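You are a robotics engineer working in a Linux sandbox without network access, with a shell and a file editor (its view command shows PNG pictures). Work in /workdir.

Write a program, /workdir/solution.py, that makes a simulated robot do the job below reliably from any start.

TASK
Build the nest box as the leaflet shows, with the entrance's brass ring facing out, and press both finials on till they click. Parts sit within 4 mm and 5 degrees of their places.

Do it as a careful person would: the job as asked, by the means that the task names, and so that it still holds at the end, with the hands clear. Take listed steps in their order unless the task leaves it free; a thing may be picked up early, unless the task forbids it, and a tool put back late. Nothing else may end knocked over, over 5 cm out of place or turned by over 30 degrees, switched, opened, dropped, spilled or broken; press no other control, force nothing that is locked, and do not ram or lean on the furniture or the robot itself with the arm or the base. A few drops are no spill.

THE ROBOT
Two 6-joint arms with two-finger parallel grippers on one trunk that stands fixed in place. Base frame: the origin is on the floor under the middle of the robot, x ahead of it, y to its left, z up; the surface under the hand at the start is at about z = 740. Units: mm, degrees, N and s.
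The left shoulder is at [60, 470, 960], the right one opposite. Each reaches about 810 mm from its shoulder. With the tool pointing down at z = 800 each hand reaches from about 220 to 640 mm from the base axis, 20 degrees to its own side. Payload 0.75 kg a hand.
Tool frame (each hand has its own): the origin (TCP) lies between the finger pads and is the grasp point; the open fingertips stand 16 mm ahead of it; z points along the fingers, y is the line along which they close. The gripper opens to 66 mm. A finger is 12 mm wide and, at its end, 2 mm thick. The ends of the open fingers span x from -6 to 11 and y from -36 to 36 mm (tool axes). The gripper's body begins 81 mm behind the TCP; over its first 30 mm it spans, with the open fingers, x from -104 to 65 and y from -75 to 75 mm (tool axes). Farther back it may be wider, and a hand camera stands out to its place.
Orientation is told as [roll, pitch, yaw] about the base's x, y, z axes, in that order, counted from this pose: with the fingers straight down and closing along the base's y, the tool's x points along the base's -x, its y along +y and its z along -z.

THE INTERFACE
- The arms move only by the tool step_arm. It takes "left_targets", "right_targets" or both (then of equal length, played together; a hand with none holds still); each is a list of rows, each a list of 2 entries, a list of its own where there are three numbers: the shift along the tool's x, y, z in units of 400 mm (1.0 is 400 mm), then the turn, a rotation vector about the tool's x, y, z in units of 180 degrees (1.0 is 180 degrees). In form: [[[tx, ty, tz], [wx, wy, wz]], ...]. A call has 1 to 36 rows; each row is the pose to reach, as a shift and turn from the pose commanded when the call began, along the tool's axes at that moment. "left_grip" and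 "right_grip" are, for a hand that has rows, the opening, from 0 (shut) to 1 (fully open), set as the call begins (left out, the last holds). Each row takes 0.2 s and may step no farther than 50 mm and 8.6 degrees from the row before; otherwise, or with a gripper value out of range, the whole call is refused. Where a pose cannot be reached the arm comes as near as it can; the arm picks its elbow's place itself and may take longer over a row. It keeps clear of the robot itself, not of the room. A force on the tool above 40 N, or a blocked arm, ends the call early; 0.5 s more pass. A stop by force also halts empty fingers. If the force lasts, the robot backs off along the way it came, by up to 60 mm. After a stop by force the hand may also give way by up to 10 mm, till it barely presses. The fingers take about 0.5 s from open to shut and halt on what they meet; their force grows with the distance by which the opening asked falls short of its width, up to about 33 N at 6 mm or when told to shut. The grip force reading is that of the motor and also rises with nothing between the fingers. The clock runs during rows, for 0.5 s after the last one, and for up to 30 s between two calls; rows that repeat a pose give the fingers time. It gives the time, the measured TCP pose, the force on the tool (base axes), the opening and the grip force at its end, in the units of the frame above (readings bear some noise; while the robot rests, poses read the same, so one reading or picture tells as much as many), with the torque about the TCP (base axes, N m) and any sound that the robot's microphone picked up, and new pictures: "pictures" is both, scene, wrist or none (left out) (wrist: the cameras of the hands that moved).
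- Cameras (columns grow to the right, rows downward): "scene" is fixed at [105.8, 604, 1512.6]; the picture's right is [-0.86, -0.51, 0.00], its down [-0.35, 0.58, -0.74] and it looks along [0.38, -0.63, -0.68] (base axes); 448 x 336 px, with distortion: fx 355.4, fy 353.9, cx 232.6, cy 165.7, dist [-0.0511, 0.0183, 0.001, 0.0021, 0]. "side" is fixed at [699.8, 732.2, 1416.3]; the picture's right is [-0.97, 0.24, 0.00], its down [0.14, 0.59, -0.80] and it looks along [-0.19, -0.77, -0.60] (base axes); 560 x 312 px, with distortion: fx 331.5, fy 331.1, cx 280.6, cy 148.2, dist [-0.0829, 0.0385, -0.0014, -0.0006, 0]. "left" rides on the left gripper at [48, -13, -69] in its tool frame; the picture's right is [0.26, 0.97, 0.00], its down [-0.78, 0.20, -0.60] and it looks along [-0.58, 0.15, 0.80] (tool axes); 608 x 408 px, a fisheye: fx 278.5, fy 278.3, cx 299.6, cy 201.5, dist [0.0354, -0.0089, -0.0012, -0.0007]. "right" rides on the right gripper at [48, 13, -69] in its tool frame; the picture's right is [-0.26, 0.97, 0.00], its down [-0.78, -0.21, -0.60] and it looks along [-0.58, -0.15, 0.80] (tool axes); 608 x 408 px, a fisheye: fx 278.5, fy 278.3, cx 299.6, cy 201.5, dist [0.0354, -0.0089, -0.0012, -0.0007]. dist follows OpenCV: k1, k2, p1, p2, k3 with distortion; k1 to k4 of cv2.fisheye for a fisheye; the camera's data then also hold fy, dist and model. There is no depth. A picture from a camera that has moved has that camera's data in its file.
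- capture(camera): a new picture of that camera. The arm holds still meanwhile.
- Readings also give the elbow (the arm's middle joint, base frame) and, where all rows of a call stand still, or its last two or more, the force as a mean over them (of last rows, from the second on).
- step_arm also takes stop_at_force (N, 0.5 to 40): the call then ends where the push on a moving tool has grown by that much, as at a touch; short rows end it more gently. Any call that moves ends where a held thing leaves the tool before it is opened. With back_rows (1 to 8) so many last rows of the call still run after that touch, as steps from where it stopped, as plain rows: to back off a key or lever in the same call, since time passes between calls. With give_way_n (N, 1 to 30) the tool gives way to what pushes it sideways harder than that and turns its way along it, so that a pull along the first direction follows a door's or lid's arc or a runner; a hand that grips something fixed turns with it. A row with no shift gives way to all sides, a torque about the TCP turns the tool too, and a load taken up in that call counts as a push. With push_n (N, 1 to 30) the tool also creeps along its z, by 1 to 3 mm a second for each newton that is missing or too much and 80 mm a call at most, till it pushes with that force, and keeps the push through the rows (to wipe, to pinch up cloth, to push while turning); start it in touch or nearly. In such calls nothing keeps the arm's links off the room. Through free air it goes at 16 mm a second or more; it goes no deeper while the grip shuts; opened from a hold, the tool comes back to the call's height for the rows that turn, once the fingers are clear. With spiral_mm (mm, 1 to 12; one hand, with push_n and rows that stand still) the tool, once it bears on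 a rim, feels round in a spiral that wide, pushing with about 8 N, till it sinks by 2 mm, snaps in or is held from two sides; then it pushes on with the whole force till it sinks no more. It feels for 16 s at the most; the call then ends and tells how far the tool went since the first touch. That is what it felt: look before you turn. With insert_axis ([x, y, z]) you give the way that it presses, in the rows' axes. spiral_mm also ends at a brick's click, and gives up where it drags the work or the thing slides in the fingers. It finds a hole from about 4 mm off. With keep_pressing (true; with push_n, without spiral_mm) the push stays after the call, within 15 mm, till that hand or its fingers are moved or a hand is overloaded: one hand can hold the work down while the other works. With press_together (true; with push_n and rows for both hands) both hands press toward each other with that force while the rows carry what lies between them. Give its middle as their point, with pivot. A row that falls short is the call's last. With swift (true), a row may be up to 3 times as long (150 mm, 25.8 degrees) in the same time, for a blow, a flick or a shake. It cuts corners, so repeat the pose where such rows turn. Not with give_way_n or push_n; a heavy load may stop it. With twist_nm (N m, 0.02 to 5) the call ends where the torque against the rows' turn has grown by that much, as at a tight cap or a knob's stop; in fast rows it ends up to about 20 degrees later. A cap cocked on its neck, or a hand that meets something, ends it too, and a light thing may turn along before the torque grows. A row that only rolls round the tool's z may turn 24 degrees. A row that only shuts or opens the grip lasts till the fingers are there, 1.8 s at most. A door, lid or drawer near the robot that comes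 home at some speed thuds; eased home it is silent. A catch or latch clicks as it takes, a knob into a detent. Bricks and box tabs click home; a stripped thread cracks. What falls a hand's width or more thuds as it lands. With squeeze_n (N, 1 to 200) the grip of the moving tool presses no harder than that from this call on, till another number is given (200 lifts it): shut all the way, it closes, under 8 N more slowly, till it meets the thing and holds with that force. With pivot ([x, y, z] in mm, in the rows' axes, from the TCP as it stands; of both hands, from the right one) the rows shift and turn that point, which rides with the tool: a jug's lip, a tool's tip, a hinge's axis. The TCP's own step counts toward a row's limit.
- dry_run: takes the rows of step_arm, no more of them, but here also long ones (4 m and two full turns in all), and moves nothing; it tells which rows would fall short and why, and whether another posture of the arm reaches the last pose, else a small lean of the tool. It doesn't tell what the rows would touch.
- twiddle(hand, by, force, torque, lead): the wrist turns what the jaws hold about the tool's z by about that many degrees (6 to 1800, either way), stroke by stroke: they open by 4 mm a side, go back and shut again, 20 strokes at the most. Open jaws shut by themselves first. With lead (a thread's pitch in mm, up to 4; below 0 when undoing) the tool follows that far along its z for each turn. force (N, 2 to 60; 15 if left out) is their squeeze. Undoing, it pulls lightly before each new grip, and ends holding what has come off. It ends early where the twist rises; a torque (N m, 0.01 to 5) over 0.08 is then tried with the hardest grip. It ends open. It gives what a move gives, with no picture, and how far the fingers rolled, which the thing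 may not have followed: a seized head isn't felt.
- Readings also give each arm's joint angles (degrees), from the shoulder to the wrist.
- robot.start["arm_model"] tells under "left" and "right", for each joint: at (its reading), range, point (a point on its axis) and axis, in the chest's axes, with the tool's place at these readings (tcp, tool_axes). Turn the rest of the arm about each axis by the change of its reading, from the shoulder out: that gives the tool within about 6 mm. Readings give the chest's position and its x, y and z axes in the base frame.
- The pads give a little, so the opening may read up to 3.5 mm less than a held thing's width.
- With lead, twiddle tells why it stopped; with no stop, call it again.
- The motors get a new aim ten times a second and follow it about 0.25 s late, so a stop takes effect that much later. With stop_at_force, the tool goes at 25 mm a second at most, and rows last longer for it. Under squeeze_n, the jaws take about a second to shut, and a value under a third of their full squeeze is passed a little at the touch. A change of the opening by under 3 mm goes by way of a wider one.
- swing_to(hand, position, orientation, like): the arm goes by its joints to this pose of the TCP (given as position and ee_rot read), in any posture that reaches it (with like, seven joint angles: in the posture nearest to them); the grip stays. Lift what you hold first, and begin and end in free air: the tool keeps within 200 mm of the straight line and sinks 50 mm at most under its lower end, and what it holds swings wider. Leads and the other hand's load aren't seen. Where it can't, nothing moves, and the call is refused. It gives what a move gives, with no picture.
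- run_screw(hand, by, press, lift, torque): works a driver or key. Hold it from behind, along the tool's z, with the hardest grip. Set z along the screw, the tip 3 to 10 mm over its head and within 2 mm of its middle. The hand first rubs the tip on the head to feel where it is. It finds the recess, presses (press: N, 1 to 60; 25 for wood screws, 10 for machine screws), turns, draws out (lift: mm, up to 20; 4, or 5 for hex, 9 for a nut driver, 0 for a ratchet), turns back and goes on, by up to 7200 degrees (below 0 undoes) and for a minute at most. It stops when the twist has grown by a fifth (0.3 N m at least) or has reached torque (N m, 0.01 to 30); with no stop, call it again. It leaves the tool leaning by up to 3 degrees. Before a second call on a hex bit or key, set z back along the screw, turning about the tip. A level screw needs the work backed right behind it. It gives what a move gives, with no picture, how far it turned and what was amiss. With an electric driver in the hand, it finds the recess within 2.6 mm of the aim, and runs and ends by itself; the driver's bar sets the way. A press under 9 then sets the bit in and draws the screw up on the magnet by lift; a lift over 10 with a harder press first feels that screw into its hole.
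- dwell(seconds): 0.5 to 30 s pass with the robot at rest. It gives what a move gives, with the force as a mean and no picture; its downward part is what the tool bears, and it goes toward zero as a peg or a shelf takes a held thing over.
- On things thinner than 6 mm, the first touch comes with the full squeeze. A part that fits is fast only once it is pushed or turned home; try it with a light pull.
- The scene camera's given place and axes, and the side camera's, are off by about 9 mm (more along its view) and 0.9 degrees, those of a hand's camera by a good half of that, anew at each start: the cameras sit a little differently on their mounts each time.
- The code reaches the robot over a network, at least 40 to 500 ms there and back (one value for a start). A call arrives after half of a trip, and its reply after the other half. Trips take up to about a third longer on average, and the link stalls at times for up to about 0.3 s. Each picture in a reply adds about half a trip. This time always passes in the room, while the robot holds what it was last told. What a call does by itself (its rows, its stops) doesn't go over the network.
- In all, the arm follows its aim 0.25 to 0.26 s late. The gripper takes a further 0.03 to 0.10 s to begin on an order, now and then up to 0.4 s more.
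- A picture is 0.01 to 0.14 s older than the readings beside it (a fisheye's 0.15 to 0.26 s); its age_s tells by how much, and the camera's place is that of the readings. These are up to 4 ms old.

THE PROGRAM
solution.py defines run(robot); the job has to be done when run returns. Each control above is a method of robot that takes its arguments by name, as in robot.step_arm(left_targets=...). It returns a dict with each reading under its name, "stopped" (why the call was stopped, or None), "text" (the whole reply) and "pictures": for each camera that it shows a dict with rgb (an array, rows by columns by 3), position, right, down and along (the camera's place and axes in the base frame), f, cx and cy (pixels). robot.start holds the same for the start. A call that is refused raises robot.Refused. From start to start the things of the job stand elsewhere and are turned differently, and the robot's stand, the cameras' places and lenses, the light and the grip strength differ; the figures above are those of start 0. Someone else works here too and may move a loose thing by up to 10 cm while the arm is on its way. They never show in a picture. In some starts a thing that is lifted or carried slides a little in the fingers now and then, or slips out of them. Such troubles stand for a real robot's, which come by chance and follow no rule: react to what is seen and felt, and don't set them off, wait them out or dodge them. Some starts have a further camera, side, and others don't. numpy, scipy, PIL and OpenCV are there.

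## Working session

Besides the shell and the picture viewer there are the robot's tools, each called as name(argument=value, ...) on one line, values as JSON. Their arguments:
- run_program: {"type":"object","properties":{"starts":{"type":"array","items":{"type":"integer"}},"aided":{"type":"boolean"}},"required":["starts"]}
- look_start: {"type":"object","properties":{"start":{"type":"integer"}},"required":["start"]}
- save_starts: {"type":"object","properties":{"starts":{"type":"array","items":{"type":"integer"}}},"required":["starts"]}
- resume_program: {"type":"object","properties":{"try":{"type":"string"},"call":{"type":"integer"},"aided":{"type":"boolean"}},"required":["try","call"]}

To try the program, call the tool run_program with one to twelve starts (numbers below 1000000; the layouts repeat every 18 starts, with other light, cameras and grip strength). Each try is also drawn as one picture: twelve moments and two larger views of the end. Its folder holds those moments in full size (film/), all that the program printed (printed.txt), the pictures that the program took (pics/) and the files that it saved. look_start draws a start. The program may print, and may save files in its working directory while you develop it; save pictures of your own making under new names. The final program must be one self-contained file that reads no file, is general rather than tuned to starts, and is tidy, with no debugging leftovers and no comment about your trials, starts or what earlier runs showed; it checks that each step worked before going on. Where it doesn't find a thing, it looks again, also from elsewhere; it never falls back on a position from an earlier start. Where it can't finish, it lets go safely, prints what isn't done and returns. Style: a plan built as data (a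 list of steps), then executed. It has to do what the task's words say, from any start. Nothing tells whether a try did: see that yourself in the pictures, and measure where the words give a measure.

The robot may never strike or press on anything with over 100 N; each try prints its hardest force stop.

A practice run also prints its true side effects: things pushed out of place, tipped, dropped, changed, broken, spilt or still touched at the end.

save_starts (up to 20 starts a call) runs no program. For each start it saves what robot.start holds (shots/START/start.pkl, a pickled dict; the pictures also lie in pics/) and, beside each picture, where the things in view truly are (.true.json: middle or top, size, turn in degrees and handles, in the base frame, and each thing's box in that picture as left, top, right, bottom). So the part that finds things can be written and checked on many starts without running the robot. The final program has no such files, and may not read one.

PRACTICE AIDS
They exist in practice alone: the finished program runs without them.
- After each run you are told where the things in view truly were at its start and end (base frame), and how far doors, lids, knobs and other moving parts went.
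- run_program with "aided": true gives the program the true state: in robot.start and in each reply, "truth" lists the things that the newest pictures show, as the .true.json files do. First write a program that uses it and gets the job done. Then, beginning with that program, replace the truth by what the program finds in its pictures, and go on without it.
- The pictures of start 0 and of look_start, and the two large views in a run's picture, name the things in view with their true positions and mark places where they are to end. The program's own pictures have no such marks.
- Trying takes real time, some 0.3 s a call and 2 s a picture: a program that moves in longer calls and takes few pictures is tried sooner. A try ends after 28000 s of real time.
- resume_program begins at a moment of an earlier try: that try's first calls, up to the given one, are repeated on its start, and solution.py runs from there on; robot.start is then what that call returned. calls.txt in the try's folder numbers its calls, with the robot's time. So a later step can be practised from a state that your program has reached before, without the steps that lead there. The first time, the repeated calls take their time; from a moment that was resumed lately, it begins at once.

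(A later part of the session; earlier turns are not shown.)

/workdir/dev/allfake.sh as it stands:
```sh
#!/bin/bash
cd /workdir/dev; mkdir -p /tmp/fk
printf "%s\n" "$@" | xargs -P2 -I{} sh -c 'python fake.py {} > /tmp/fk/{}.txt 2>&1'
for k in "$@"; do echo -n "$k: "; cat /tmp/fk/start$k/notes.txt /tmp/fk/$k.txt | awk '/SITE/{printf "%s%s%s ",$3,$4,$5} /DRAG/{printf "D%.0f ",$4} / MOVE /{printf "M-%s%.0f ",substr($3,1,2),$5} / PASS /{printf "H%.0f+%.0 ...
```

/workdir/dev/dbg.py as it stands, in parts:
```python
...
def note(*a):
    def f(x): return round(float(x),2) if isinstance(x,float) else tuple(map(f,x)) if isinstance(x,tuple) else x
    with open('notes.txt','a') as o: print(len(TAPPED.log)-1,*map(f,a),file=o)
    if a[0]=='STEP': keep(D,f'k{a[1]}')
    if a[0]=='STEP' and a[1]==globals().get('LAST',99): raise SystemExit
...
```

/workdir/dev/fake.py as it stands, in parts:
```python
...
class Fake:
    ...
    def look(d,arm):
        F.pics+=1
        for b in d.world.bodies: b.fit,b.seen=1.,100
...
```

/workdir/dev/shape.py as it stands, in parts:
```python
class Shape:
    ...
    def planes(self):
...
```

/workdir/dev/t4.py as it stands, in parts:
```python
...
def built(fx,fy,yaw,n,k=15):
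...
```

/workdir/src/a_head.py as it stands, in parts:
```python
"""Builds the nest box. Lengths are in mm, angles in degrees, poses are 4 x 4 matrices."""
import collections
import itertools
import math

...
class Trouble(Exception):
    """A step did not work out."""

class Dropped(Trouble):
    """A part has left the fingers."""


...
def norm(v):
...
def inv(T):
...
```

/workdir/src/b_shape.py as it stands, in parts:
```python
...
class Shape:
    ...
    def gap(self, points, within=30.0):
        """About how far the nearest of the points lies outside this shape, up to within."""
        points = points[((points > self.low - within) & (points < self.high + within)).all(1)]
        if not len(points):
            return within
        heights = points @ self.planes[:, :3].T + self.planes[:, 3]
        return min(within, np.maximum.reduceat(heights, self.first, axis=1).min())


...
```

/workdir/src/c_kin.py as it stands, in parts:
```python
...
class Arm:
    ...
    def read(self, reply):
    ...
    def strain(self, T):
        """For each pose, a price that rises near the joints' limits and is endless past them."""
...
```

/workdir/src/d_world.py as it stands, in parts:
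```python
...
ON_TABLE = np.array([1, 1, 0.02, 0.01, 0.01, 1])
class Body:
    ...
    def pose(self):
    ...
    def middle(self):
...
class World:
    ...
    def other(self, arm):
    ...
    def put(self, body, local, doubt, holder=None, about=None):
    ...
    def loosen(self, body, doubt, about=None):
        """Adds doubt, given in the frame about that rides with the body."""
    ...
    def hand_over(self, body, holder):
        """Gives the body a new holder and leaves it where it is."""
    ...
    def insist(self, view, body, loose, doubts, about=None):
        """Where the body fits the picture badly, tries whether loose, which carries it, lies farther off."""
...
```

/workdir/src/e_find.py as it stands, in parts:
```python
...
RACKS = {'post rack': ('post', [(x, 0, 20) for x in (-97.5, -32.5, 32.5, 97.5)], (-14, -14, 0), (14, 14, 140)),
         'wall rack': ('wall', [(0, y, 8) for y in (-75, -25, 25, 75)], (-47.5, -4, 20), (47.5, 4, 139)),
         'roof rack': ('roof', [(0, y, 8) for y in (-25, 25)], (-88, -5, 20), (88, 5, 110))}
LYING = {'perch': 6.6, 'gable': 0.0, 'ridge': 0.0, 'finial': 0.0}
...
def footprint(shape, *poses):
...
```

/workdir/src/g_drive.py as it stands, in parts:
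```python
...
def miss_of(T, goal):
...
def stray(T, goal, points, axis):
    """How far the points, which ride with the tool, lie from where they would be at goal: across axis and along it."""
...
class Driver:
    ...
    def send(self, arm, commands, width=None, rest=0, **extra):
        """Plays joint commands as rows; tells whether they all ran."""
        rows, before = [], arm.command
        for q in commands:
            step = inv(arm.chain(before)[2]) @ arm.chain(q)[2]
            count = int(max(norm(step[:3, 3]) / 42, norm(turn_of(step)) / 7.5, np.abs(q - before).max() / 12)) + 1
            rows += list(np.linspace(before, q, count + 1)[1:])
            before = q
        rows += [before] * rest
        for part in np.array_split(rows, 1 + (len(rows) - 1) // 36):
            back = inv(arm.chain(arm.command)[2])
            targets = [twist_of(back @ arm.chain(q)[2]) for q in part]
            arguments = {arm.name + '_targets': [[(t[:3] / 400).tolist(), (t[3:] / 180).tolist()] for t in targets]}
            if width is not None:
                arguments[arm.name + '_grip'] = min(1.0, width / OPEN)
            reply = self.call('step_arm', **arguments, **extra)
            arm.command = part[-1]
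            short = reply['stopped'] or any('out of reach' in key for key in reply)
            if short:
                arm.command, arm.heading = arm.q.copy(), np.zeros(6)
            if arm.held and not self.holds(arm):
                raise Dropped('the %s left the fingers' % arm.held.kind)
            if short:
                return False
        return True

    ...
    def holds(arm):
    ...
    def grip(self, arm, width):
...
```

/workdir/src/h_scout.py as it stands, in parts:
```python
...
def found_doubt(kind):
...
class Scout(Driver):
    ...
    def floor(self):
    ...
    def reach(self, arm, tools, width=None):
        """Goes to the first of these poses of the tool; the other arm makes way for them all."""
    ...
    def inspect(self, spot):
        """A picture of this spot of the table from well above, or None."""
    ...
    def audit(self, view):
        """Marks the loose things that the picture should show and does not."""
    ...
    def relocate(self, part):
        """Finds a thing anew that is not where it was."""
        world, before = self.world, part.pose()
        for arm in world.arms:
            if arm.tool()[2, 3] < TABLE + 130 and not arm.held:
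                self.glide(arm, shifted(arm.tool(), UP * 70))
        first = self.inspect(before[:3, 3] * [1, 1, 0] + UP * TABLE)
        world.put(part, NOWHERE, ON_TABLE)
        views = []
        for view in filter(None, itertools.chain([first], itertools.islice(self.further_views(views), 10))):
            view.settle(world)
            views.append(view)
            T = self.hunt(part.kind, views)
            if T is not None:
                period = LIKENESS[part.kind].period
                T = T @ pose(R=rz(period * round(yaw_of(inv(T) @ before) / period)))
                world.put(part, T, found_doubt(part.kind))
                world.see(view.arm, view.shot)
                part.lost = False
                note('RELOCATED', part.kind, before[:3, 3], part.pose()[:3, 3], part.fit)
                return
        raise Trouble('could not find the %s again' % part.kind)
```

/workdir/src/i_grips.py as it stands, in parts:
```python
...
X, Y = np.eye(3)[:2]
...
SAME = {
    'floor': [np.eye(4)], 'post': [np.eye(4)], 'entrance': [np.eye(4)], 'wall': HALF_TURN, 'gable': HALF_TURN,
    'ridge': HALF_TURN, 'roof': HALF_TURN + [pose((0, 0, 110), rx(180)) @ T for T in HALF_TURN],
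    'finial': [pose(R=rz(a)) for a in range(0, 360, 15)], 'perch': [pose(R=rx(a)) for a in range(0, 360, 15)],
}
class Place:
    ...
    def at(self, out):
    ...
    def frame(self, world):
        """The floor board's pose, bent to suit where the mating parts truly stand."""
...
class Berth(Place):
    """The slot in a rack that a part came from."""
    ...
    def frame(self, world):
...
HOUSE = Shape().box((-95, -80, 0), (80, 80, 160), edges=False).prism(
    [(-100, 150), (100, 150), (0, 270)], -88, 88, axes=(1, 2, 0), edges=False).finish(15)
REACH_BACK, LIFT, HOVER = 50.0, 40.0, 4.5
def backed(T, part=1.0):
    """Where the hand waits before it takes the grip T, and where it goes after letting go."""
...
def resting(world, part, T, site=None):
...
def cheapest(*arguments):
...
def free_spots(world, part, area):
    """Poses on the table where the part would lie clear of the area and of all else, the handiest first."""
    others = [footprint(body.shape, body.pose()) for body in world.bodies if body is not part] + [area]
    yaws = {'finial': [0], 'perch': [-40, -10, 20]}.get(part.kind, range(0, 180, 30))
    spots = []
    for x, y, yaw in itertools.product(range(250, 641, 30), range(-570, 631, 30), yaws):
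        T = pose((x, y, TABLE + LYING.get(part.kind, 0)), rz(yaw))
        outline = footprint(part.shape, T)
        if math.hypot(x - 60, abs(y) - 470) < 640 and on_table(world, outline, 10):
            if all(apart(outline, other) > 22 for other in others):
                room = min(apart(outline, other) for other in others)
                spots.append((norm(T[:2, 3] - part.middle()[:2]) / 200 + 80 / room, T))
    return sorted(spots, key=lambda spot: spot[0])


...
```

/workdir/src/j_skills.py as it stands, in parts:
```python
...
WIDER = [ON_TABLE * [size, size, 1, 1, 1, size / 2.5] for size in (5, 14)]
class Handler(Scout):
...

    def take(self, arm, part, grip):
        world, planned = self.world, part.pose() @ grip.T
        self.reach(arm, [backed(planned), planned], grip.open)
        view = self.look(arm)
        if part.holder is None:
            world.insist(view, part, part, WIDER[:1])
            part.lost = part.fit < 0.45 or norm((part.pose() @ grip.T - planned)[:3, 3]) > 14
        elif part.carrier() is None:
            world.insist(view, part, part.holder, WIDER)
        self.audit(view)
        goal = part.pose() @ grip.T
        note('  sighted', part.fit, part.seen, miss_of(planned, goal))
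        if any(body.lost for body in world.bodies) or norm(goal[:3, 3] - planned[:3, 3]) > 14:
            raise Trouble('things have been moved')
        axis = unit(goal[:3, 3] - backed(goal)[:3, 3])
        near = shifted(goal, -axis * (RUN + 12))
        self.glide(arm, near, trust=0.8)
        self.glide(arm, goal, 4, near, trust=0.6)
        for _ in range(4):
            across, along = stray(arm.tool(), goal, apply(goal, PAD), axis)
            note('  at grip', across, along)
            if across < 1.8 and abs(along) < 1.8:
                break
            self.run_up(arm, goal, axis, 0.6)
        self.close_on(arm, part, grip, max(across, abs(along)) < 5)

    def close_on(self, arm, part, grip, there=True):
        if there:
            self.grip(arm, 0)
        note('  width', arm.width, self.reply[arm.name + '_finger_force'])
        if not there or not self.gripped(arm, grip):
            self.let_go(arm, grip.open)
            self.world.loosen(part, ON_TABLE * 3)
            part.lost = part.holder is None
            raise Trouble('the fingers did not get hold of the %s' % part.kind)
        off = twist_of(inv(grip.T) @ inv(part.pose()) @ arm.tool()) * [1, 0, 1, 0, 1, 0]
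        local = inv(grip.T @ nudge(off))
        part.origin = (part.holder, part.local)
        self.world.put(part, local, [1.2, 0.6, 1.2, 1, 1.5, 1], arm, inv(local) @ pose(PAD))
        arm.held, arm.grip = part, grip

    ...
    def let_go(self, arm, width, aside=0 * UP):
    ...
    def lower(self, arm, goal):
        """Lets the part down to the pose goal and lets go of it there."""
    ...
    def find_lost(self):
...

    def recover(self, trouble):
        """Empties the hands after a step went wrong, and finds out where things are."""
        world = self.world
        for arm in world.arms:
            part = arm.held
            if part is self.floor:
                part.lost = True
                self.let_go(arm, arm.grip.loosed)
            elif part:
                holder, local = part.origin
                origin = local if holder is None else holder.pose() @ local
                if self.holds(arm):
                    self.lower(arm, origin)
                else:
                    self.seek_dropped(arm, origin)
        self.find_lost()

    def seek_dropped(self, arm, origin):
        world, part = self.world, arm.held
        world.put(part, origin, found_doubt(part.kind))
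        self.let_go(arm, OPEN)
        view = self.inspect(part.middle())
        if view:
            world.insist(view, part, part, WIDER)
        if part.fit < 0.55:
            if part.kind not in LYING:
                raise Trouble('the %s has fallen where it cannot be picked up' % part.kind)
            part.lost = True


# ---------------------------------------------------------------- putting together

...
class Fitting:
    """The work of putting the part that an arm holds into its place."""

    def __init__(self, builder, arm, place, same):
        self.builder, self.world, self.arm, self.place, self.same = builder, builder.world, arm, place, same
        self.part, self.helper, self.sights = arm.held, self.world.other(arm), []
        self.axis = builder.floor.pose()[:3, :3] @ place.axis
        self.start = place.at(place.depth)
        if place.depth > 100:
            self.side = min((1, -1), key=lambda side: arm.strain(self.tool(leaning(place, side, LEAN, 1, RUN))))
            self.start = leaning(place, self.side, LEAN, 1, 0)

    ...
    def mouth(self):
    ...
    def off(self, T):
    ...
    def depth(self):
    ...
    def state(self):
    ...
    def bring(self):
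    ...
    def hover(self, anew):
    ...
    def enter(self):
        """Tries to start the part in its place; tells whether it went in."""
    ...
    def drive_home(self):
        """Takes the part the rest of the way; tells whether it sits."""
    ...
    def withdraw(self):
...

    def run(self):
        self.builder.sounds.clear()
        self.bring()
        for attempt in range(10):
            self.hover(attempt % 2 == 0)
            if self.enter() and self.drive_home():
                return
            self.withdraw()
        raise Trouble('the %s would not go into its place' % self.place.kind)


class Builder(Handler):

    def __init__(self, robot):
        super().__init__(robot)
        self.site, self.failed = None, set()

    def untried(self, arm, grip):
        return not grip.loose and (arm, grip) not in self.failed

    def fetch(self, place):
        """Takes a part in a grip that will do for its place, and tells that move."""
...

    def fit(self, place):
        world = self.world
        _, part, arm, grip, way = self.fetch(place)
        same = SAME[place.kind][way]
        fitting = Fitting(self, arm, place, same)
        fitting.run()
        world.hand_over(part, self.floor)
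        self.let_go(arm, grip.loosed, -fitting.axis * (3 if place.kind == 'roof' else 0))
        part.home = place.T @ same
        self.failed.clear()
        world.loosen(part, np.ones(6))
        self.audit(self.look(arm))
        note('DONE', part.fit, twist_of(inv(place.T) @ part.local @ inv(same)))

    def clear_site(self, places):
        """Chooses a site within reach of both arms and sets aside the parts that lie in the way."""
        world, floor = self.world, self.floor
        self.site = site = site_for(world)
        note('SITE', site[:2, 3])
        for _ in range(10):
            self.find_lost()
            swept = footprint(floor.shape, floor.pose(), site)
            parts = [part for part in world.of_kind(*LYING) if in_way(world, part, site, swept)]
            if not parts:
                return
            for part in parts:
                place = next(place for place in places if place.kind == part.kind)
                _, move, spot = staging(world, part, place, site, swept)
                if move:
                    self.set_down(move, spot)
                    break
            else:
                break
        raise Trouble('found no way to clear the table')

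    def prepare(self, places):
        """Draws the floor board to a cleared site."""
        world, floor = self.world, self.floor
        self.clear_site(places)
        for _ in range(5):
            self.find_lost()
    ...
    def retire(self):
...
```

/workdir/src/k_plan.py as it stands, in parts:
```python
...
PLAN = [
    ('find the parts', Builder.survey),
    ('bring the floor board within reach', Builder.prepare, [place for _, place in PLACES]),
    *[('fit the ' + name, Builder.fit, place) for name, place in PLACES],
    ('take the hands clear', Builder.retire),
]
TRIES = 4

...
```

```bash
cd /workdir/src; python - <<'E'
def rep(a,b):
    global s
    assert s.count(a)==1,(s.count(a),a)
    s=s.replace(a,b)
s=open('b_shape.py').read()
rep("""        points = points[((points > self.low - within) & (points < self.high + within)).all(1)]
        if not len(points):
            return within
        heights = points @ self.planes[:, :3].T + self.planes[:, 3]
        return min(within, np.maximum.reduceat(heights, self.first, axis=1).min())
""","""        outside = np.maximum(self.low - points, points - self.high).max(1)
        near = outside < within
        if not near.any():
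            return within
        heights = np.maximum.reduceat(points[near] @ self.planes[:, :3].T + self.planes[:, 3], self.first, axis=1)
        return min(within, np.maximum(heights.min(1), outside[near]).min())
""")
open('b_shape.py','w').write(s)

s=open('j_skills.py').read()
a=s.index("    def recover(self"); b=s.index("    def seek_dropped")
s=s[:a]+s[b:]
rep("""    def seek_dropped(self, arm, origin):
        world, part = self.world, arm.held
        world.put(part, origin, found_doubt(part.kind))
""","""    def seek_dropped(self, arm):
        world, part = self.world, arm.held
        world.put(part, part.origin[1], found_doubt(part.kind), part.origin[0])
""")
rep("""        self.site, self.failed = None, set()
""","""        self.site, self.failed, self.fitting = None, set(), None
""")
rep("""    def __init__(self, builder, arm, place, same):
        self.builder, self.world, self.arm, self.place, self.same = builder, builder.world, arm, place, same
        self.part, self.helper, self.sights = arm.held, self.world.other(arm), []
""","""    def __init__(self, builder, arm, place, same):
        self.builder, self.world, self.arm, self.place, self.same = builder, builder.world, arm, place, same
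        self.part, self.grip, self.helper = arm.held, arm.grip, self.world.other(arm)
        self.sights, self.runs = [], 0
""")
a=s.index("    def run(self):"); b=s.index("class Builder(")
s=s[:a]+'''    def insert(self):
        self.runs += 1
        self.builder.sounds.clear()
        if self.off(self.place.T)[0] < 15 and -HOVER < self.depth():
            self.withdraw()
        self.bring()
        for attempt in range(6):
            self.hover(attempt % 2 == 0)
            if self.enter() and self.drive_home():
                return
            self.withdraw()
        raise Trouble('the %s would not go into its place' % self.place.kind)

    def release(self, holder):
        self.world.hand_over(self.part, holder)
        self.builder.let_go(self.arm, self.grip.loosed, -self.axis * (3 if self.place.onto == 'gable' else 0) * X[0])
        self.world.loosen(self.part, np.ones(6))

    def stays(self):
        """Looks whether the part that has been let go is in its place."""
        builder, part, place = self.builder, self.part, self.place
        for arm in (self.arm, self.helper):
            view = builder.look(arm)
            self.world.insist(view, part, part, [[2, 2, 5, 1, 1, 1]])
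            builder.audit(view)
            miss = miss_of(part.pose(), place.frame(self.world) @ place.T @ self.same)
            miss[3:] *= 1 - np.abs(self.axis) * (place.kind in ('finial', 'perch'))
            note('DONE', part.fit, part.seen, miss)
            if part.fit > 0.45 and norm(miss[:3]) < 3.5 and norm(miss[3:]) < 5:
                return True
        return False


'''+s[b:]
a=s.index("    def fit(self, place):"); b=s.index("    def clear_site")
s=s[:a]+'''    def fit(self, place):
        if self.fitting is None:
            move = self.fetch(place)
            self.fitting = Fitting(self, move.arm, place, SAME[place.kind][move.way])
        fitting = self.fitting
        if not fitting.arm.held:
            self.take(fitting.arm, fitting.part, fitting.grip)
        if fitting.depth() < 4.5 or fitting.off(place.T)[0] > 5 or not fitting.drive_home():
            fitting.insert()
        fitting.release(self.floor)
        if not fitting.stays():
            raise Trouble('the %s did not stay in its place' % place.kind)
        fitting.part.home, self.fitting = place.T @ fitting.same, None
        self.failed.clear()

    def put_back(self, arm):
        """Returns the part in the hand to where it came from."""
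        part = arm.held
        holder, local = part.origin
        if holder is None:
            self.lower(arm, local)
        else:
            fitting = Fitting(self, arm, Berth(part.kind, holder, local), np.eye(4))
            fitting.insert()
            fitting.release(holder)

    def recover(self):
        """Makes ready for another try: a part on its way to its place gets a second run, else the hands are emptied."""
        for arm in self.world.arms:
            if arm.held is self.floor:
                self.floor.lost = True
                self.let_go(arm, arm.grip.loosed)
            elif arm.held and not self.holds(arm):
                self.fitting = None
                self.seek_dropped(arm)
            elif arm.held and not (self.fitting and self.fitting.runs % 2):
                self.fitting = None
                self.put_back(arm)

'''+s[b:]
open('j_skills.py','w').write(s)
E
grep -n "release" -A4 j_skills.py | head -12
```

```text
321:    def release(self, holder):
322-        self.world.hand_over(self.part, holder)
323-        self.builder.let_go(self.arm, self.grip.loosed, -self.axis * (3 if self.place.onto == 'gable' else 0) * X[0])
324-        self.world.loosen(self.part, np.ones(6))
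325-
--
396:        fitting.release(self.floor)
397-        if not fitting.stays():
398-            raise Trouble('the %s did not stay in its place' % place.kind)
399-        fitting.part.home, self.fitting = place.T @ fitting.same, None
400-        self.failed.clear()
--
```

```bash
cd /workdir/src; python - <<'E'
def rep(a,b):
    global s
    assert s.count(a)==1,(s.count(a),a)
    s=s.replace(a,b)
s=open('j_skills.py').read()
rep("""    def take(self, arm, part, grip):
        world, planned = self.world, part.pose() @ grip.T
        self.reach(arm, [backed(planned), planned], grip.open)
""","""    def take(self, arm, part, grip, tight=False):
        world, planned = self.world, part.pose() @ grip.T
        self.reach(arm, [backed(planned), planned], grip.loosed if tight else grip.open)
""")
rep("""            world.insist(view, part, part.holder, WIDER)
""","""            world.insist(view, part, part.holder if part.holder.kind in RACKS else part, WIDER)
""")
rep("""    def close_on(self, arm, part, grip, there=True):
        if there:
""","""    def close_on(self, arm, part, grip, there=True):
        width = arm.width
        if there:
""")
rep("""            self.let_go(arm, grip.open)
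            self.world.loosen(part, ON_TABLE * 3)""","""            self.let_go(arm, width)
            self.world.loosen(part, ON_TABLE * 3)""")
a=s.index("    def seek_dropped"); b=s.index("# ---------------------------------------------------------------- putting together")
s=s[:a]+'''    def seek_dropped(self, part):
        world = self.world
        world.put(part, part.origin[1], found_doubt(part.kind), part.origin[0])
        view = self.inspect(part.middle())
        if view:
            world.insist(view, part, part, WIDER)
        if part.fit < 0.55:
            if part.kind not in LYING:
                raise Trouble('the %s has fallen where it cannot be picked up' % part.kind)
            part.lost = True


'''+s[b:]
a=s.index("    def insert(self):"); b=s.index("class Builder(")
s=s[:a]+'''    def insert(self):
        across, along = self.off(self.place.at(self.place.depth))
        if across < 15 and -HOVER < along < self.place.depth + 5:
            if along > 4.5 and self.drive_home():
                return
            self.withdraw()
        self.bring()
        for attempt in range(6):
            self.hover(attempt % 2 == 0)
            if self.enter() and self.drive_home():
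                return
            self.withdraw()
        raise Trouble('the %s would not go into its place' % self.place.kind)

    def stays(self):
        """Looks whether the part that has been let go is still in its place."""
        builder, part, place = self.builder, self.part, self.place
        self.world.loosen(part, np.ones(6))
        for arm in (self.arm, self.helper):
            view = builder.look(arm)
            if part.fit < 0.55:
                self.world.insist(view, part, part, [[2, 2, 5, 1, 1, 1]])
            builder.audit(view)
            goal = place.frame(self.world) @ place.T @ self.same
            across, along = stray(part.pose(), goal, self.mouth() + self.axis * place.depth, self.axis)
            note('DONE', part.fit, part.seen, across, along, self.state())
            if part.fit > 0.45 and across < 5 and along > -3:
                return True
        return False

    def run(self, holder):
        self.runs += 1
        self.builder.sounds.clear()
        regripped = not self.arm.held
        if regripped:
            self.builder.take(self.arm, self.part, self.grip, tight=True)
        self.insert()
        self.world.hand_over(self.part, holder)
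        self.builder.let_go(self.arm, self.grip.loosed, -self.axis * (3 if self.place.kind == 'roof' else 0))
        if not self.stays() and not regripped:
            raise Trouble('the %s did not stay in its place' % self.place.kind)


'''+s[b:]
a=s.index("    def fit(self, place):"); b=s.index("    def clear_site")
s=s[:a]+'''    def fit(self, place):
        if self.fitting is None:
            move = self.fetch(place)
            self.fitting = Fitting(self, move.arm, place, SAME[place.kind][move.way])
        self.fitting.run(self.floor)
        self.fitting.part.home, self.fitting = place.T @ self.fitting.same, None
        self.failed.clear()

    def put_back(self, arm):
        """Returns the part in the hand to where it came from, or else leaves it on the table."""
        world, part = self.world, arm.held
        holder, local = part.origin
        if holder is not None:
            return Fitting(self, arm, Berth(part.kind, holder, local), np.eye(4)).run(holder)
        if arm.strain(local @ inv(part.local)) == math.inf:
            return self.set_aside(arm)
        return self.lower(arm, local)

    def set_aside(self, arm):
        world, part = self.world, arm.held
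        for _, T in free_spots(world, part, footprint(HOUSE, self.floor.pose())):
            spot = resting(world, part, T)
            move = cheapest(spot, spot, lambda other, grip: other is arm and grip is arm.grip)
            if move and move.price < 20:
                return self.lower(arm, T @ SAME[part.kind][move.way])
        raise Trouble('found nowhere to put the %s down' % part.kind)

    def recover(self):
        """Makes ready for another try. A part that is on its way to its place gets a second run in the same grip."""
        fitting = self.fitting
        for arm in self.world.arms:
            part = arm.held
            if part is self.floor:
                part.lost = True
                self.let_go(arm, arm.grip.loosed)
            elif part and not self.holds(arm):
                self.fitting = None
                self.let_go(arm, arm.grip.open)
                self.seek_dropped(part)
            elif part and not (fitting and (fitting.runs < 2 or not self.returnable(arm))):
                self.fitting = None
                self.put_back(arm)
        if fitting and fitting is self.fitting and not fitting.arm.held and fitting.runs > 1:
            self.fitting = None
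            self.seek_dropped(fitting.part)

    @staticmethod
    def returnable(arm):
        holder, local = arm.held.origin
        return holder is None or arm.strain(holder.pose() @ local @ inv(arm.held.local)) < 20

    def give_up(self):
        """Empties the hands and takes them clear, as far as that still goes."""
        for arm, skill in itertools.product(self.world.arms, (self.put_back, self.set_aside)):
            if arm.held:
                with contextlib.suppress(Trouble, self.robot.Refused):
                    skill(arm)
        with contextlib.suppress(Trouble, self.robot.Refused):
            self.retire()

'''+s[b:]
rep("""        world, part = self.world, arm.held
        holder, local = part.origin
        if holder is not None:""","""        part = arm.held
        holder, local = part.origin
        if holder is not None:""")
open('j_skills.py','w').write(s)

s=open('i_grips.py').read()
rep("TABLE + LYING.get(part.kind, 0))","TABLE - part.shape.low[2])")
open('i_grips.py','w').write(s)
s=open('a_head.py').read()
rep("import collections\n","import collections\nimport contextlib\n")
open('a_head.py','w').write(s)
s=open('k_plan.py').read()
a=s.index("TRIES = 4")
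s=s[:a]+'''TRIES = 6


def carry_out(builder, skill, *arguments):
    for attempt in range(TRIES):
        try:
            if attempt:
                builder.recover()
            builder.find_lost()
            return skill(builder, *arguments)
        except Trouble as trouble:
            note('TROUBLE', trouble)
            if attempt == TRIES - 1 or isinstance(trouble, Hopeless):
                raise


def run(robot):
    builder = Builder(robot)
    for number, (_, *step) in enumerate(PLAN):
        try:
            carry_out(builder, *step)
        except (Trouble, robot.Refused) as trouble:
            builder.give_up()
            print('Stopped:', trouble)
            print('Not done:', '; '.join(step[0] for step in PLAN[number:]))
            return
        note('STEP', number)
    print('The nest box is built.')
'''
open('k_plan.py','w').write(s)
s=open('a_head.py').read()
rep('''class Dropped(Trouble):
    """A part has left the fingers."""
''','''class Hopeless(Trouble):
    """A step did not work out, and another try would not help."""
''')
open('a_head.py','w').write(s)
s=open('g_drive.py').read()
rep("raise Dropped(","raise Trouble(")
open('g_drive.py','w').write(s)
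s=open('j_skills.py').read()
rep("raise Trouble('the %s has fallen where","raise Hopeless('the %s has fallen where")
open('j_skills.py','w').write(s)
s=open('h_scout.py').read()
rep("raise Trouble('could not find the %s again'","raise Hopeless('could not find the %s again'")
open('h_scout.py','w').write(s)
E
grep -n Dropped *.py; cd ../dev; ./mk.sh; time ./allfake.sh 2 4 6 7 8 9 10 11 12 13 14 15 16 17
```

```text
Still running in the background as job /tmp/bash_jobs.1000/ccdd974f468b (pid 5785).
```

```bash
cat /tmp/bash_jobs.1000/ccdd974f468b/std*
```

```text
real	16m10.607s
user	21m49.398s
sys	0m21.659s
2: [365.45.] M-pe0 D1 pL1 pL0 pL0 pL1 wL4 wL3 wL0 eL0 pR4 M-ga0 gR1 gR1 rR0 H1+2 H4+2 fR2 fR5 t 953 cpu 92 pics 97
4: [425.45.] M-pe0 D0 pL3 pL0 pL1 pL2 wL11 H11+10 wL1 eL1 pL1 M-ga1 gR3 M-ga5 gR1 rR1 H1+2 H5+2 fR3 fR2 t 1034 cpu 126 pics 102
6: [365.45.] M-pe0 M-ri0 D0 pL1 pL0 pL0 pL1 wL4 wL3 wL0 eL0 pL0 gR2 gR1 rR0 H1+2 H8+2 fR3 t 883 cpu 63 pics 92
7: [365.45.] M-ga0 M-pe0 M-fi1 M-fi0 D1 pL1 pL0 pL0 pL1 wL4 wL3 wL0 eL0 M-pe0 pR2 gR2 gR1 rR0 H1+2 H13+1 fL1 fL0 t 1005 cpu 112 pics 106
8: [375.45.] M-pe1 M-fi0 M-fi0 D4 pL2 pL0 pL0 pL2 wL8 wL4 wL0 eL0 pR2 M-ga2 gR2 M-ga5 gR1 rR0 H1+2 H5+2 fL1 fR1 t 1038 cpu 126 pics 106
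9: [375.-10.] M-pe1 D0 H4+8 pL1 pL2 pL3 H5+3 wL7 wL1 eL1 pL1 gR2 gR7 rR0 H1+2 rR3 fR1 t 904 cpu 91 pics 91
10: [360.35.] M-pe0 M-fi0 D0 pL1 pL0 pL0 pL1 wL6 wL3 wL0 eL0 M-pe0 pR1 gR2 gR1 rR0 H1+2 H3+3 fR2 fR1 t 956 cpu 84 pics 100
11: [365.45.] M-fi0 M-pe1 D0 pL1 pL0 pL0 pL1 wL4 wL3 wL0 eL0 pR5 gR2 M-ga5 gR1 rR0 H1+2 H2+2 fL1 t 916 cpu 86 pics 95
12: [365.45.] M-pe1 M-fi0 D0 pL1 pL0 pL0 pL1 wL4 wL3 wL0 eL0 pL0 M-ga0 gR1 M-ga5 gR1 rR0 H1+2 H3+2 fL1 fR1 t 1042 cpu 122 pics 103
13: [365.30.] M-ga0 M-pe0 M-fi0 D0 pL2 pL0 pL0 pL0 wL5 wL2 wL0 eL0 pL2 gR1 gR1 rR0 H1+2 H5+2 fL1 fR1 t 1015 cpu 92 pics 100
14: [365.45.] M-fi0 M-pe0 M-ri8 D2 pL1 pL0 pL0 pL1 wL4 wL3 wL0 eL0 M-pe0 pR2 gR6 gR5 rR0 H1+2 rL1 fL1 t 925 cpu 89 pics 96
15: [365.45.] M-fi0 M-pe0 D0 pL1 pL0 pL0 pL1 wL4 wL3 wL0 eL0 pL1 M-ga0 gR1 M-ga5 gR1 rR0 H1+2 H3+3 fR2 t 959 cpu 115 pics 98
16: [365.30.] M-pe0 M-ri2 D0 pL2 pL0 pL0 pL0 wL5 wL2 wL0 eL0 pL2 gR4 gR2 rR0 H1+2 rL1 fR2 fR1 t 956 cpu 71 pics 95
17: [375.35.] M-pe0 D0 pL2 pL0 pL1 pL2 wL7 wL6 wL0 eL0 pR1 gR6 M-ga5 gR1 rR0 H1+2 H3+3 fR2 t 881 cpu 60 pics 92
```

run_program(starts=[40,45,41,39,43,50,49,56], aided=true)

```text
start 40: the program ran to its end; ended at 1190 s after 474 calls; force stops 0; side effects: none; picture: runs/018_start40/film.png
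truly, at the start (base frame, mm): mortised floor board middle [539.0, 56.0, 749.0], turned -173.0 degrees; grooved post middle [477.0, 215.0, 828.0], turned -90.0 degrees; grooved post middle [543.0, 215.0, 828.0], turned 90.0 degrees; grooved post middle [608.0, 215.0, 828.0], turned 0.0 degrees; grooved post middle [672.0, 215.0, 828.0], turned -90.0 degrees; entrance wall middle [560.0, 305.0, 817.0], turned 0.0 degrees; plain wall middle [560.0, 355.0, 817.0], turned 0.0 degrees; plain wall middle [560.0, 405.0, 817.0], turned 0.0 degrees; plain wall middle [560.0, 455.0, 817.0], turned 0.0 degrees; walnut perch middle [398.0, 77.0, 746.0], turned -92.0 degrees; pine gable middle [564.0, -161.0, 791.0], turned -90.0 degrees; pine gable middle [633.0, -164.0, 791.0], turned -96.0 degrees; teal roof board middle [590.0, -285.0, 803.0], turned -3.0 degrees; teal roof board middle [590.0, -335.0, 803.0], turned -3.0 degrees; white ridge bar middle [728.0, -436.0, 751.0], turned 13.0 degrees; red finial middle [462.0, -113.0, 756.0], turned -47.0 degrees
truly, at the end (base frame, mm): mortised floor board middle [430.0, 56.0, 749.0], turned 176.0 degrees; grooved post middle [489.0, 108.0, 826.0], turned 176.0 degrees; grooved post middle [482.0, -4.0, 826.0], turned 86.0 degrees; grooved post middle [370.0, 3.0, 826.0], turned -4.0 degrees; grooved post middle [377.0, 115.0, 826.0], turned -94.0 degrees; entrance wall middle [374.0, 60.0, 827.0], turned -94.0 degrees; plain wall middle [426.0, 0.0, 827.0], turned -4.0 degrees; plain wall middle [485.0, 53.0, 827.0], turned -94.0 degrees; plain wall middle [433.0, 112.0, 827.0], turned -4.0 degrees; walnut perch middle [360.0, 61.0, 817.0], turned -92.0 degrees; pine gable middle [485.0, 53.0, 949.0], turned -94.0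 degrees; pine gable middle [373.0, 59.0, 950.0], turned 86.0 degrees; teal roof board middle [425.0, -2.0, 933.0], turned 87.0 degrees; teal roof board middle [433.0, 114.0, 933.0], turned 87.0 degrees; white ridge bar middle [429.0, 56.0, 980.0], turned 176.0 degrees; red finial middle [373.0, 59.0, 1008.0], turned -104.0 degrees
The nest box is built.
real 2415 cpu 256

start 45: the program ran to its end; ended at 244 s after 47 calls; force stops 0; side effects: none; picture: runs/018_start45/film.png
truly, at the start (base frame, mm): mortised floor board middle [534.0, -32.0, 749.0], turned 105.0 degrees; grooved post middle [427.0, 115.0, 828.0], turned -90.0 degrees; grooved post middle [493.0, 115.0, 828.0], turned 90.0 degrees; grooved post middle [558.0, 115.0, 828.0], turned 0.0 degrees; grooved post middle [622.0, 115.0, 828.0], turned -90.0 degrees; entrance wall middle [510.0, 205.0, 817.0], turned 0.0 degrees; plain wall middle [510.0, 255.0, 817.0], turned 0.0 degrees; plain wall middle [510.0, 305.0, 817.0], turned 0.0 degrees; plain wall middle [510.0, 355.0, 817.0], turned 0.0 degrees; walnut perch middle [393.0, 16.0, 746.0], turned -70.0 degrees; pine gable middle [543.0, -232.0, 791.0], turned -107.0 degrees; pine gable middle [644.0, -247.0, 791.0], turned -106.0 degrees; teal roof board middle [540.0, -385.0, 803.0], turned -3.0 degrees; teal roof board middle [540.0, -435.0, 803.0], turned -3.0 degrees; white ridge bar middle [438.0, -243.0, 751.0], turned -96.0 degrees; red finial middle [352.0, -211.0, 756.0], turned 58.0 degrees
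truly, at the end (base frame, mm): mortised floor board middle [534.0, -32.0, 749.0], turned 105.0 degrees; grooved post middle [427.0, 115.0, 828.0], turned -90.0 degrees; grooved post middle [493.0, 115.0, 828.0], turned 90.0 degrees; grooved post middle [558.0, 115.0, 828.0], turned 0.0 degrees; grooved post middle [622.0, 115.0, 828.0], turned -90.0 degrees; entrance wall middle [510.0, 205.0, 817.0], turned 0.0 degrees; plain wall middle [510.0, 255.0, 817.0], turned 0.0 degrees; plain wall middle [510.0, 305.0, 817.0], turned 0.0 degrees; plain wall middle [510.0, 355.0, 817.0], turned 0.0 degrees; walnut perch middle [393.0, 16.0, 746.0], turned -70.0 degrees; pine gable middle [543.0, -232.0, 791.0], turned -107.0 degrees; pine gable middle [644.0, -247.0, 791.0], turned -106.0 degrees; teal roof board middle [540.0, -385.0, 803.0], turned -3.0 degrees; teal roof board middle [540.0, -435.0, 803.0], turned -3.0 degrees; white ridge bar middle [438.0, -243.0, 751.0], turned -96.0 degrees; red finial middle [352.0, -211.0, 756.0], turned 58.0 degrees
FAILED KeyError('left')
real 480 cpu 93

start 41: the program ran to its end; ended at 1352 s after 551 calls; force stops 0; side effects: none; picture: runs/018_start41/film.png
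truly, at the start (base frame, mm): mortised floor board middle [517.0, 137.0, 749.0], turned -7.0 degrees; grooved post middle [377.0, 265.0, 828.0], turned -90.0 degrees; grooved post middle [442.0, 265.0, 828.0], turned 90.0 degrees; grooved post middle [507.0, 265.0, 828.0], turned 0.0 degrees; grooved post middle [572.0, 265.0, 828.0], turned -90.0 degrees; entrance wall middle [460.0, 355.0, 817.0], turned 0.0 degrees; plain wall middle [460.0, 405.0, 817.0], turned 0.0 degrees; plain wall middle [460.0, 455.0, 817.0], turned 0.0 degrees; plain wall middle [460.0, 505.0, 817.0], turned 0.0 degrees; walnut perch middle [342.0, 142.0, 746.0], turned -121.0 degrees; pine gable middle [483.0, -72.0, 791.0], turned -68.0 degrees; pine gable middle [590.0, -114.0, 791.0], turned -92.0 degrees; teal roof board middle [490.0, -235.0, 803.0], turned -3.0 degrees; teal roof board middle [490.0, -285.0, 803.0], turned -3.0 degrees; white ridge bar middle [401.0, -89.0, 751.0], turned -94.0 degrees; red finial middle [287.0, -64.0, 756.0], turned -150.0 degrees
truly, at the end (base frame, mm): mortised floor board middle [378.0, 51.0, 749.0], turned -6.0 degrees; grooved post middle [428.0, -11.0, 826.0], turned 84.0 degrees; grooved post middle [440.0, 101.0, 826.0], turned 174.0 degrees; grooved post middle [317.0, 1.0, 826.0], turned -6.0 degrees; grooved post middle [329.0, 113.0, 826.0], turned -96.0 degrees; entrance wall middle [323.0, 57.0, 827.0], turned -96.0 degrees; plain wall middle [384.0, 106.0, 827.0], turned -6.0 degrees; plain wall middle [372.0, -5.0, 827.0], turned 174.0 degrees; plain wall middle [434.0, 45.0, 827.0], turned 84.0 degrees; walnut perch middle [308.0, 58.0, 817.0], turned -95.0 degrees; pine gable middle [434.0, 45.0, 950.0], turned 84.0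 degrees; pine gable middle [322.0, 57.0, 950.0], turned -96.0 degrees; teal roof board middle [372.0, -7.0, 933.0], turned 84.0 degrees; teal roof board middle [384.0, 108.0, 933.0], turned 84.0 degrees; white ridge bar middle [378.0, 51.0, 980.0], turned -6.0 degrees; red finial middle [434.0, 45.0, 1008.0], turned 156.0 degrees
The nest box is built.
real 2613 cpu 284

start 39: the program ran to its end; ended at 1389 s after 537 calls; force stops 0; side effects: none; picture: runs/018_start39/film.png
truly, at the start (base frame, mm): mortised floor board middle [564.0, 160.0, 749.0], turned -7.0 degrees; grooved post middle [377.0, 315.0, 828.0], turned -90.0 degrees; grooved post middle [443.0, 315.0, 828.0], turned 90.0 degrees; grooved post middle [508.0, 315.0, 828.0], turned 0.0 degrees; grooved post middle [572.0, 315.0, 828.0], turned -90.0 degrees; entrance wall middle [460.0, 405.0, 817.0], turned 0.0 degrees; plain wall middle [460.0, 455.0, 817.0], turned 0.0 degrees; plain wall middle [460.0, 505.0, 817.0], turned 0.0 degrees; plain wall middle [460.0, 555.0, 817.0], turned 0.0 degrees; walnut perch middle [338.0, 176.0, 746.0], turned -114.0 degrees; pine gable middle [447.0, -18.0, 791.0], turned -94.0 degrees; pine gable middle [587.0, -74.0, 791.0], turned -115.0 degrees; teal roof board middle [490.0, -185.0, 803.0], turned -3.0 degrees; teal roof board middle [490.0, -235.0, 803.0], turned -3.0 degrees; white ridge bar middle [359.0, -59.0, 751.0], turned -89.0 degrees; red finial middle [399.0, 127.0, 756.0], turned 102.0 degrees
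truly, at the end (base frame, mm): mortised floor board middle [376.0, 55.0, 749.0], turned -5.0 degrees; grooved post middle [427.0, -6.0, 826.0], turned 85.0 degrees; grooved post middle [437.0, 105.0, 826.0], turned 175.0 degrees; grooved post middle [315.0, 4.0, 826.0], turned -5.0 degrees; grooved post middle [325.0, 116.0, 826.0], turned -95.0 degrees; entrance wall middle [320.0, 60.0, 827.0], turned -95.0 degrees; plain wall middle [432.0, 50.0, 827.0], turned 85.0 degrees; plain wall middle [370.0, -1.0, 827.0], turned 175.0 degrees; plain wall middle [381.0, 111.0, 827.0], turned 175.0 degrees; walnut perch middle [307.0, 62.0, 817.0], turned -94.0 degrees; pine gable middle [431.0, 50.0, 949.0], turned -95.0 degrees; pine gable middle [320.0, 60.0, 950.0], turned 85.0 degrees; teal roof board middle [381.0, 113.0, 933.0], turned 85.0 degrees; teal roof board middle [371.0, -3.0, 933.0], turned 85.0 degrees; white ridge bar middle [376.0, 55.0, 980.0], turned -5.0 degrees; red finial middle [431.0, 50.0, 1008.0], turned 151.0 degrees
The nest box is built.
real 2635 cpu 298

start 43: the program ran to its end; ended at 1383 s after 486 calls; force stops 0; side effects: none; picture: runs/018_start43/film.png
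truly, at the start (base frame, mm): mortised floor board middle [534.0, 71.0, 749.0], turned -100.0 degrees; grooved post middle [377.0, 215.0, 828.0], turned -90.0 degrees; grooved post middle [442.0, 215.0, 828.0], turned 90.0 degrees; grooved post middle [507.0, 215.0, 828.0], turned 0.0 degrees; grooved post middle [572.0, 215.0, 828.0], turned -90.0 degrees; entrance wall middle [460.0, 305.0, 817.0], turned 0.0 degrees; plain wall middle [460.0, 355.0, 817.0], turned 0.0 degrees; plain wall middle [460.0, 405.0, 817.0], turned 0.0 degrees; plain wall middle [460.0, 455.0, 817.0], turned 0.0 degrees; walnut perch middle [281.0, -9.0, 746.0], turned -88.0 degrees; pine gable middle [391.0, -23.0, 791.0], turned -105.0 degrees; pine gable middle [544.0, -152.0, 791.0], turned -116.0 degrees; teal roof board middle [490.0, -285.0, 803.0], turned -3.0 degrees; teal roof board middle [490.0, -335.0, 803.0], turned -3.0 degrees; white ridge bar middle [653.0, -135.0, 751.0], turned 76.0 degrees; red finial middle [386.0, 150.0, 756.0], turned 45.0 degrees
truly, at the end (base frame, mm): mortised floor board middle [365.0, 47.0, 749.0], turned -95.0 degrees; grooved post middle [416.0, -14.0, 826.0], turned 85.0 degrees; grooved post middle [426.0, 98.0, 826.0], turned 175.0 degrees; grooved post middle [305.0, -5.0, 826.0], turned -5.0 degrees; grooved post middle [314.0, 107.0, 826.0], turned -95.0 degrees; entrance wall middle [309.0, 52.0, 827.0], turned -95.0 degrees; plain wall middle [370.0, 103.0, 827.0], turned -5.0 degrees; plain wall middle [421.0, 43.0, 827.0], turned 85.0 degrees; plain wall middle [361.0, -9.0, 827.0], turned 175.0 degrees; walnut perch middle [296.0, 53.0, 817.0], turned -93.0 degrees; pine gable middle [421.0, 42.0, 949.0], turned -95.0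 degrees; pine gable middle [309.0, 52.0, 949.0], turned -95.0 degrees; teal roof board middle [360.0, -11.0, 933.0], turned 85.0 degrees; teal roof board middle [370.0, 104.0, 933.0], turned 85.0 degrees; white ridge bar middle [366.0, 47.0, 980.0], turned 175.0 degrees; red finial middle [421.0, 42.0, 1008.0], turned -125.0 degrees
The nest box is built.
real 2639 cpu 228

start 50: the program ran to its end; ended at 685 s after 268 calls; force stops 0; side effects: nb wall2 on the floor; picture: runs/018_start50/film.png
truly, at the start (base frame, mm): mortised floor board middle [553.0, 80.0, 749.0], turned -3.0 degrees; grooved post middle [377.0, 215.0, 828.0], turned -90.0 degrees; grooved post middle [443.0, 215.0, 828.0], turned 90.0 degrees; grooved post middle [508.0, 215.0, 828.0], turned 0.0 degrees; grooved post middle [572.0, 215.0, 828.0], turned -90.0 degrees; entrance wall middle [460.0, 305.0, 817.0], turned 0.0 degrees; plain wall middle [460.0, 355.0, 817.0], turned 0.0 degrees; plain wall middle [460.0, 405.0, 817.0], turned 0.0 degrees; plain wall middle [460.0, 455.0, 817.0], turned 0.0 degrees; walnut perch middle [358.0, -61.0, 746.0], turned -83.0 degrees; pine gable middle [519.0, -173.0, 791.0], turned -95.0 degrees; pine gable middle [660.0, -109.0, 791.0], turned -127.0 degrees; teal roof board middle [490.0, -285.0, 803.0], turned -3.0 degrees; teal roof board middle [490.0, -335.0, 803.0], turned -3.0 degrees; white ridge bar middle [423.0, -129.0, 751.0], turned 91.0 degrees; red finial middle [285.0, 108.0, 756.0], turned 80.0 degrees
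truly, at the end (base frame, mm): mortised floor board middle [395.0, 58.0, 749.0], turned -18.0 degrees; grooved post middle [431.0, -12.0, 826.0], turned 73.0 degrees; grooved post middle [465.0, 94.0, 826.0], turned 162.0 degrees; grooved post middle [325.0, 22.0, 826.0], turned -18.0 degrees; grooved post middle [357.0, 132.0, 827.0], turned -108.0 degrees; entrance wall middle [460.0, 305.0, 817.0], turned 0.0 degrees; plain wall middle [137.0, 212.0, 4.0], turned -74.0 degrees; plain wall middle [448.0, 41.0, 827.0], turned 72.0 degrees; plain wall middle [378.0, 5.0, 827.0], turned 162.0 degrees; walnut perch middle [367.0, -145.0, 746.0], turned -100.0 degrees; pine gable middle [519.0, -173.0, 791.0], turned -95.0 degrees; pine gable middle [660.0, -109.0, 791.0], turned -127.0 degrees; teal roof board middle [490.0, -285.0, 803.0], turned -3.0 degrees; teal roof board middle [490.0, -335.0, 803.0], turned -3.0 degrees; white ridge bar middle [644.0, 387.0, 751.0], turned 120.0 degrees; red finial middle [284.0, 332.0, 756.0], turned 70.0 degrees
Stopped: the wall has fallen where it cannot be picked up
Not done: fit the left wall; fit the entrance wall; fit the perch; fit the back gable; fit the front gable; fit the left roof board; fit the right roof board; fit the ridge bar; fit the back finial; fit the front finial; take the hands clear
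real 1452 cpu 175

start 49: the program ran to its end; ended at 1241 s after 491 calls; force stops 0; side effects: none; picture: runs/018_start49/film.png
truly, at the start (base frame, mm): mortised floor board middle [506.0, -10.0, 749.0], turned 170.0 degrees; grooved post middle [327.0, 165.0, 828.0], turned -90.0 degrees; grooved post middle [392.0, 165.0, 828.0], turned 90.0 degrees; grooved post middle [457.0, 165.0, 828.0], turned 0.0 degrees; grooved post middle [522.0, 165.0, 828.0], turned -90.0 degrees; entrance wall middle [410.0, 255.0, 817.0], turned 0.0 degrees; plain wall middle [410.0, 305.0, 817.0], turned 0.0 degrees; plain wall middle [410.0, 355.0, 817.0], turned 0.0 degrees; plain wall middle [410.0, 405.0, 817.0], turned 0.0 degrees; walnut perch middle [359.0, 13.0, 746.0], turned -57.0 degrees; pine gable middle [374.0, -126.0, 791.0], turned -85.0 degrees; pine gable middle [476.0, -199.0, 791.0], turned -73.0 degrees; teal roof board middle [440.0, -335.0, 803.0], turned -3.0 degrees; teal roof board middle [440.0, -385.0, 803.0], turned -3.0 degrees; white ridge bar middle [272.0, -147.0, 751.0], turned -93.0 degrees; red finial middle [349.0, 86.0, 756.0], turned -32.0 degrees
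truly, at the end (base frame, mm): mortised floor board middle [379.0, 25.0, 749.0], turned 174.0 degrees; grooved post middle [429.0, -37.0, 826.0], turned 85.0 degrees; grooved post middle [440.0, 75.0, 826.0], turned 174.0 degrees; grooved post middle [318.0, -26.0, 826.0], turned -6.0 degrees; grooved post middle [329.0, 86.0, 826.0], turned -96.0 degrees; entrance wall middle [324.0, 31.0, 827.0], turned -96.0 degrees; plain wall middle [374.0, -31.0, 827.0], turned -6.0 degrees; plain wall middle [385.0, 80.0, 827.0], turned 174.0 degrees; plain wall middle [435.0, 19.0, 827.0], turned 84.0 degrees; walnut perch middle [310.0, 32.0, 817.0], turned -94.0 degrees; pine gable middle [435.0, 19.0, 950.0], turned 84.0 degrees; pine gable middle [323.0, 30.0, 950.0], turned 84.0 degrees; teal roof board middle [385.0, 82.0, 933.0], turned 84.0 degrees; teal roof board middle [373.0, -33.0, 933.0], turned 84.0 degrees; white ridge bar middle [379.0, 25.0, 980.0], turned -6.0 degrees; red finial middle [435.0, 19.0, 1008.0], turned 60.0 degrees
The nest box is built.
real 2466 cpu 261

start 56: the program ran to its end; ended at 1284 s after 451 calls; force stops 0; side effects: none; picture: runs/018_start56/film.png
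truly, at the start (base frame, mm): mortised floor board middle [558.0, 54.0, 749.0], turned -104.0 degrees; grooved post middle [377.0, 215.0, 828.0], turned -90.0 degrees; grooved post middle [443.0, 215.0, 828.0], turned 90.0 degrees; grooved post middle [508.0, 215.0, 828.0], turned 0.0 degrees; grooved post middle [572.0, 215.0, 828.0], turned -90.0 degrees; entrance wall middle [460.0, 305.0, 817.0], turned 0.0 degrees; plain wall middle [460.0, 355.0, 817.0], turned 0.0 degrees; plain wall middle [460.0, 405.0, 817.0], turned 0.0 degrees; plain wall middle [460.0, 455.0, 817.0], turned 0.0 degrees; walnut perch middle [407.0, -40.0, 746.0], turned -83.0 degrees; pine gable middle [486.0, -157.0, 791.0], turned -83.0 degrees; pine gable middle [541.0, -165.0, 791.0], turned -91.0 degrees; teal roof board middle [490.0, -285.0, 803.0], turned -3.0 degrees; teal roof board middle [490.0, -335.0, 803.0], turned -3.0 degrees; white ridge bar middle [321.0, -171.0, 751.0], turned -99.0 degrees; red finial middle [642.0, -120.0, 756.0], turned 50.0 degrees
truly, at the end (base frame, mm): mortised floor board middle [374.0, 57.0, 749.0], turned -96.0 degrees; grooved post middle [424.0, -4.0, 826.0], turned 85.0 degrees; grooved post middle [435.0, 108.0, 826.0], turned 174.0 degrees; grooved post middle [313.0, 7.0, 826.0], turned -6.0 degrees; grooved post middle [324.0, 119.0, 826.0], turned -96.0 degrees; entrance wall middle [319.0, 63.0, 827.0], turned -96.0 degrees; plain wall middle [380.0, 113.0, 827.0], turned -6.0 degrees; plain wall middle [430.0, 52.0, 827.0], turned 84.0 degrees; plain wall middle [368.0, 1.0, 827.0], turned 174.0 degrees; walnut perch middle [305.0, 64.0, 817.0], turned -94.0 degrees; pine gable middle [429.0, 52.0, 949.0], turned -96.0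 degrees; pine gable middle [318.0, 63.0, 950.0], turned -96.0 degrees; teal roof board middle [368.0, 0.0, 933.0], turned 84.0 degrees; teal roof board middle [379.0, 115.0, 933.0], turned 84.0 degrees; white ridge bar middle [373.0, 57.0, 980.0], turned -6.0 degrees; red finial middle [318.0, 63.0, 1008.0], turned 51.0 degrees
The nest box is built.
real 2483 cpu 222
```

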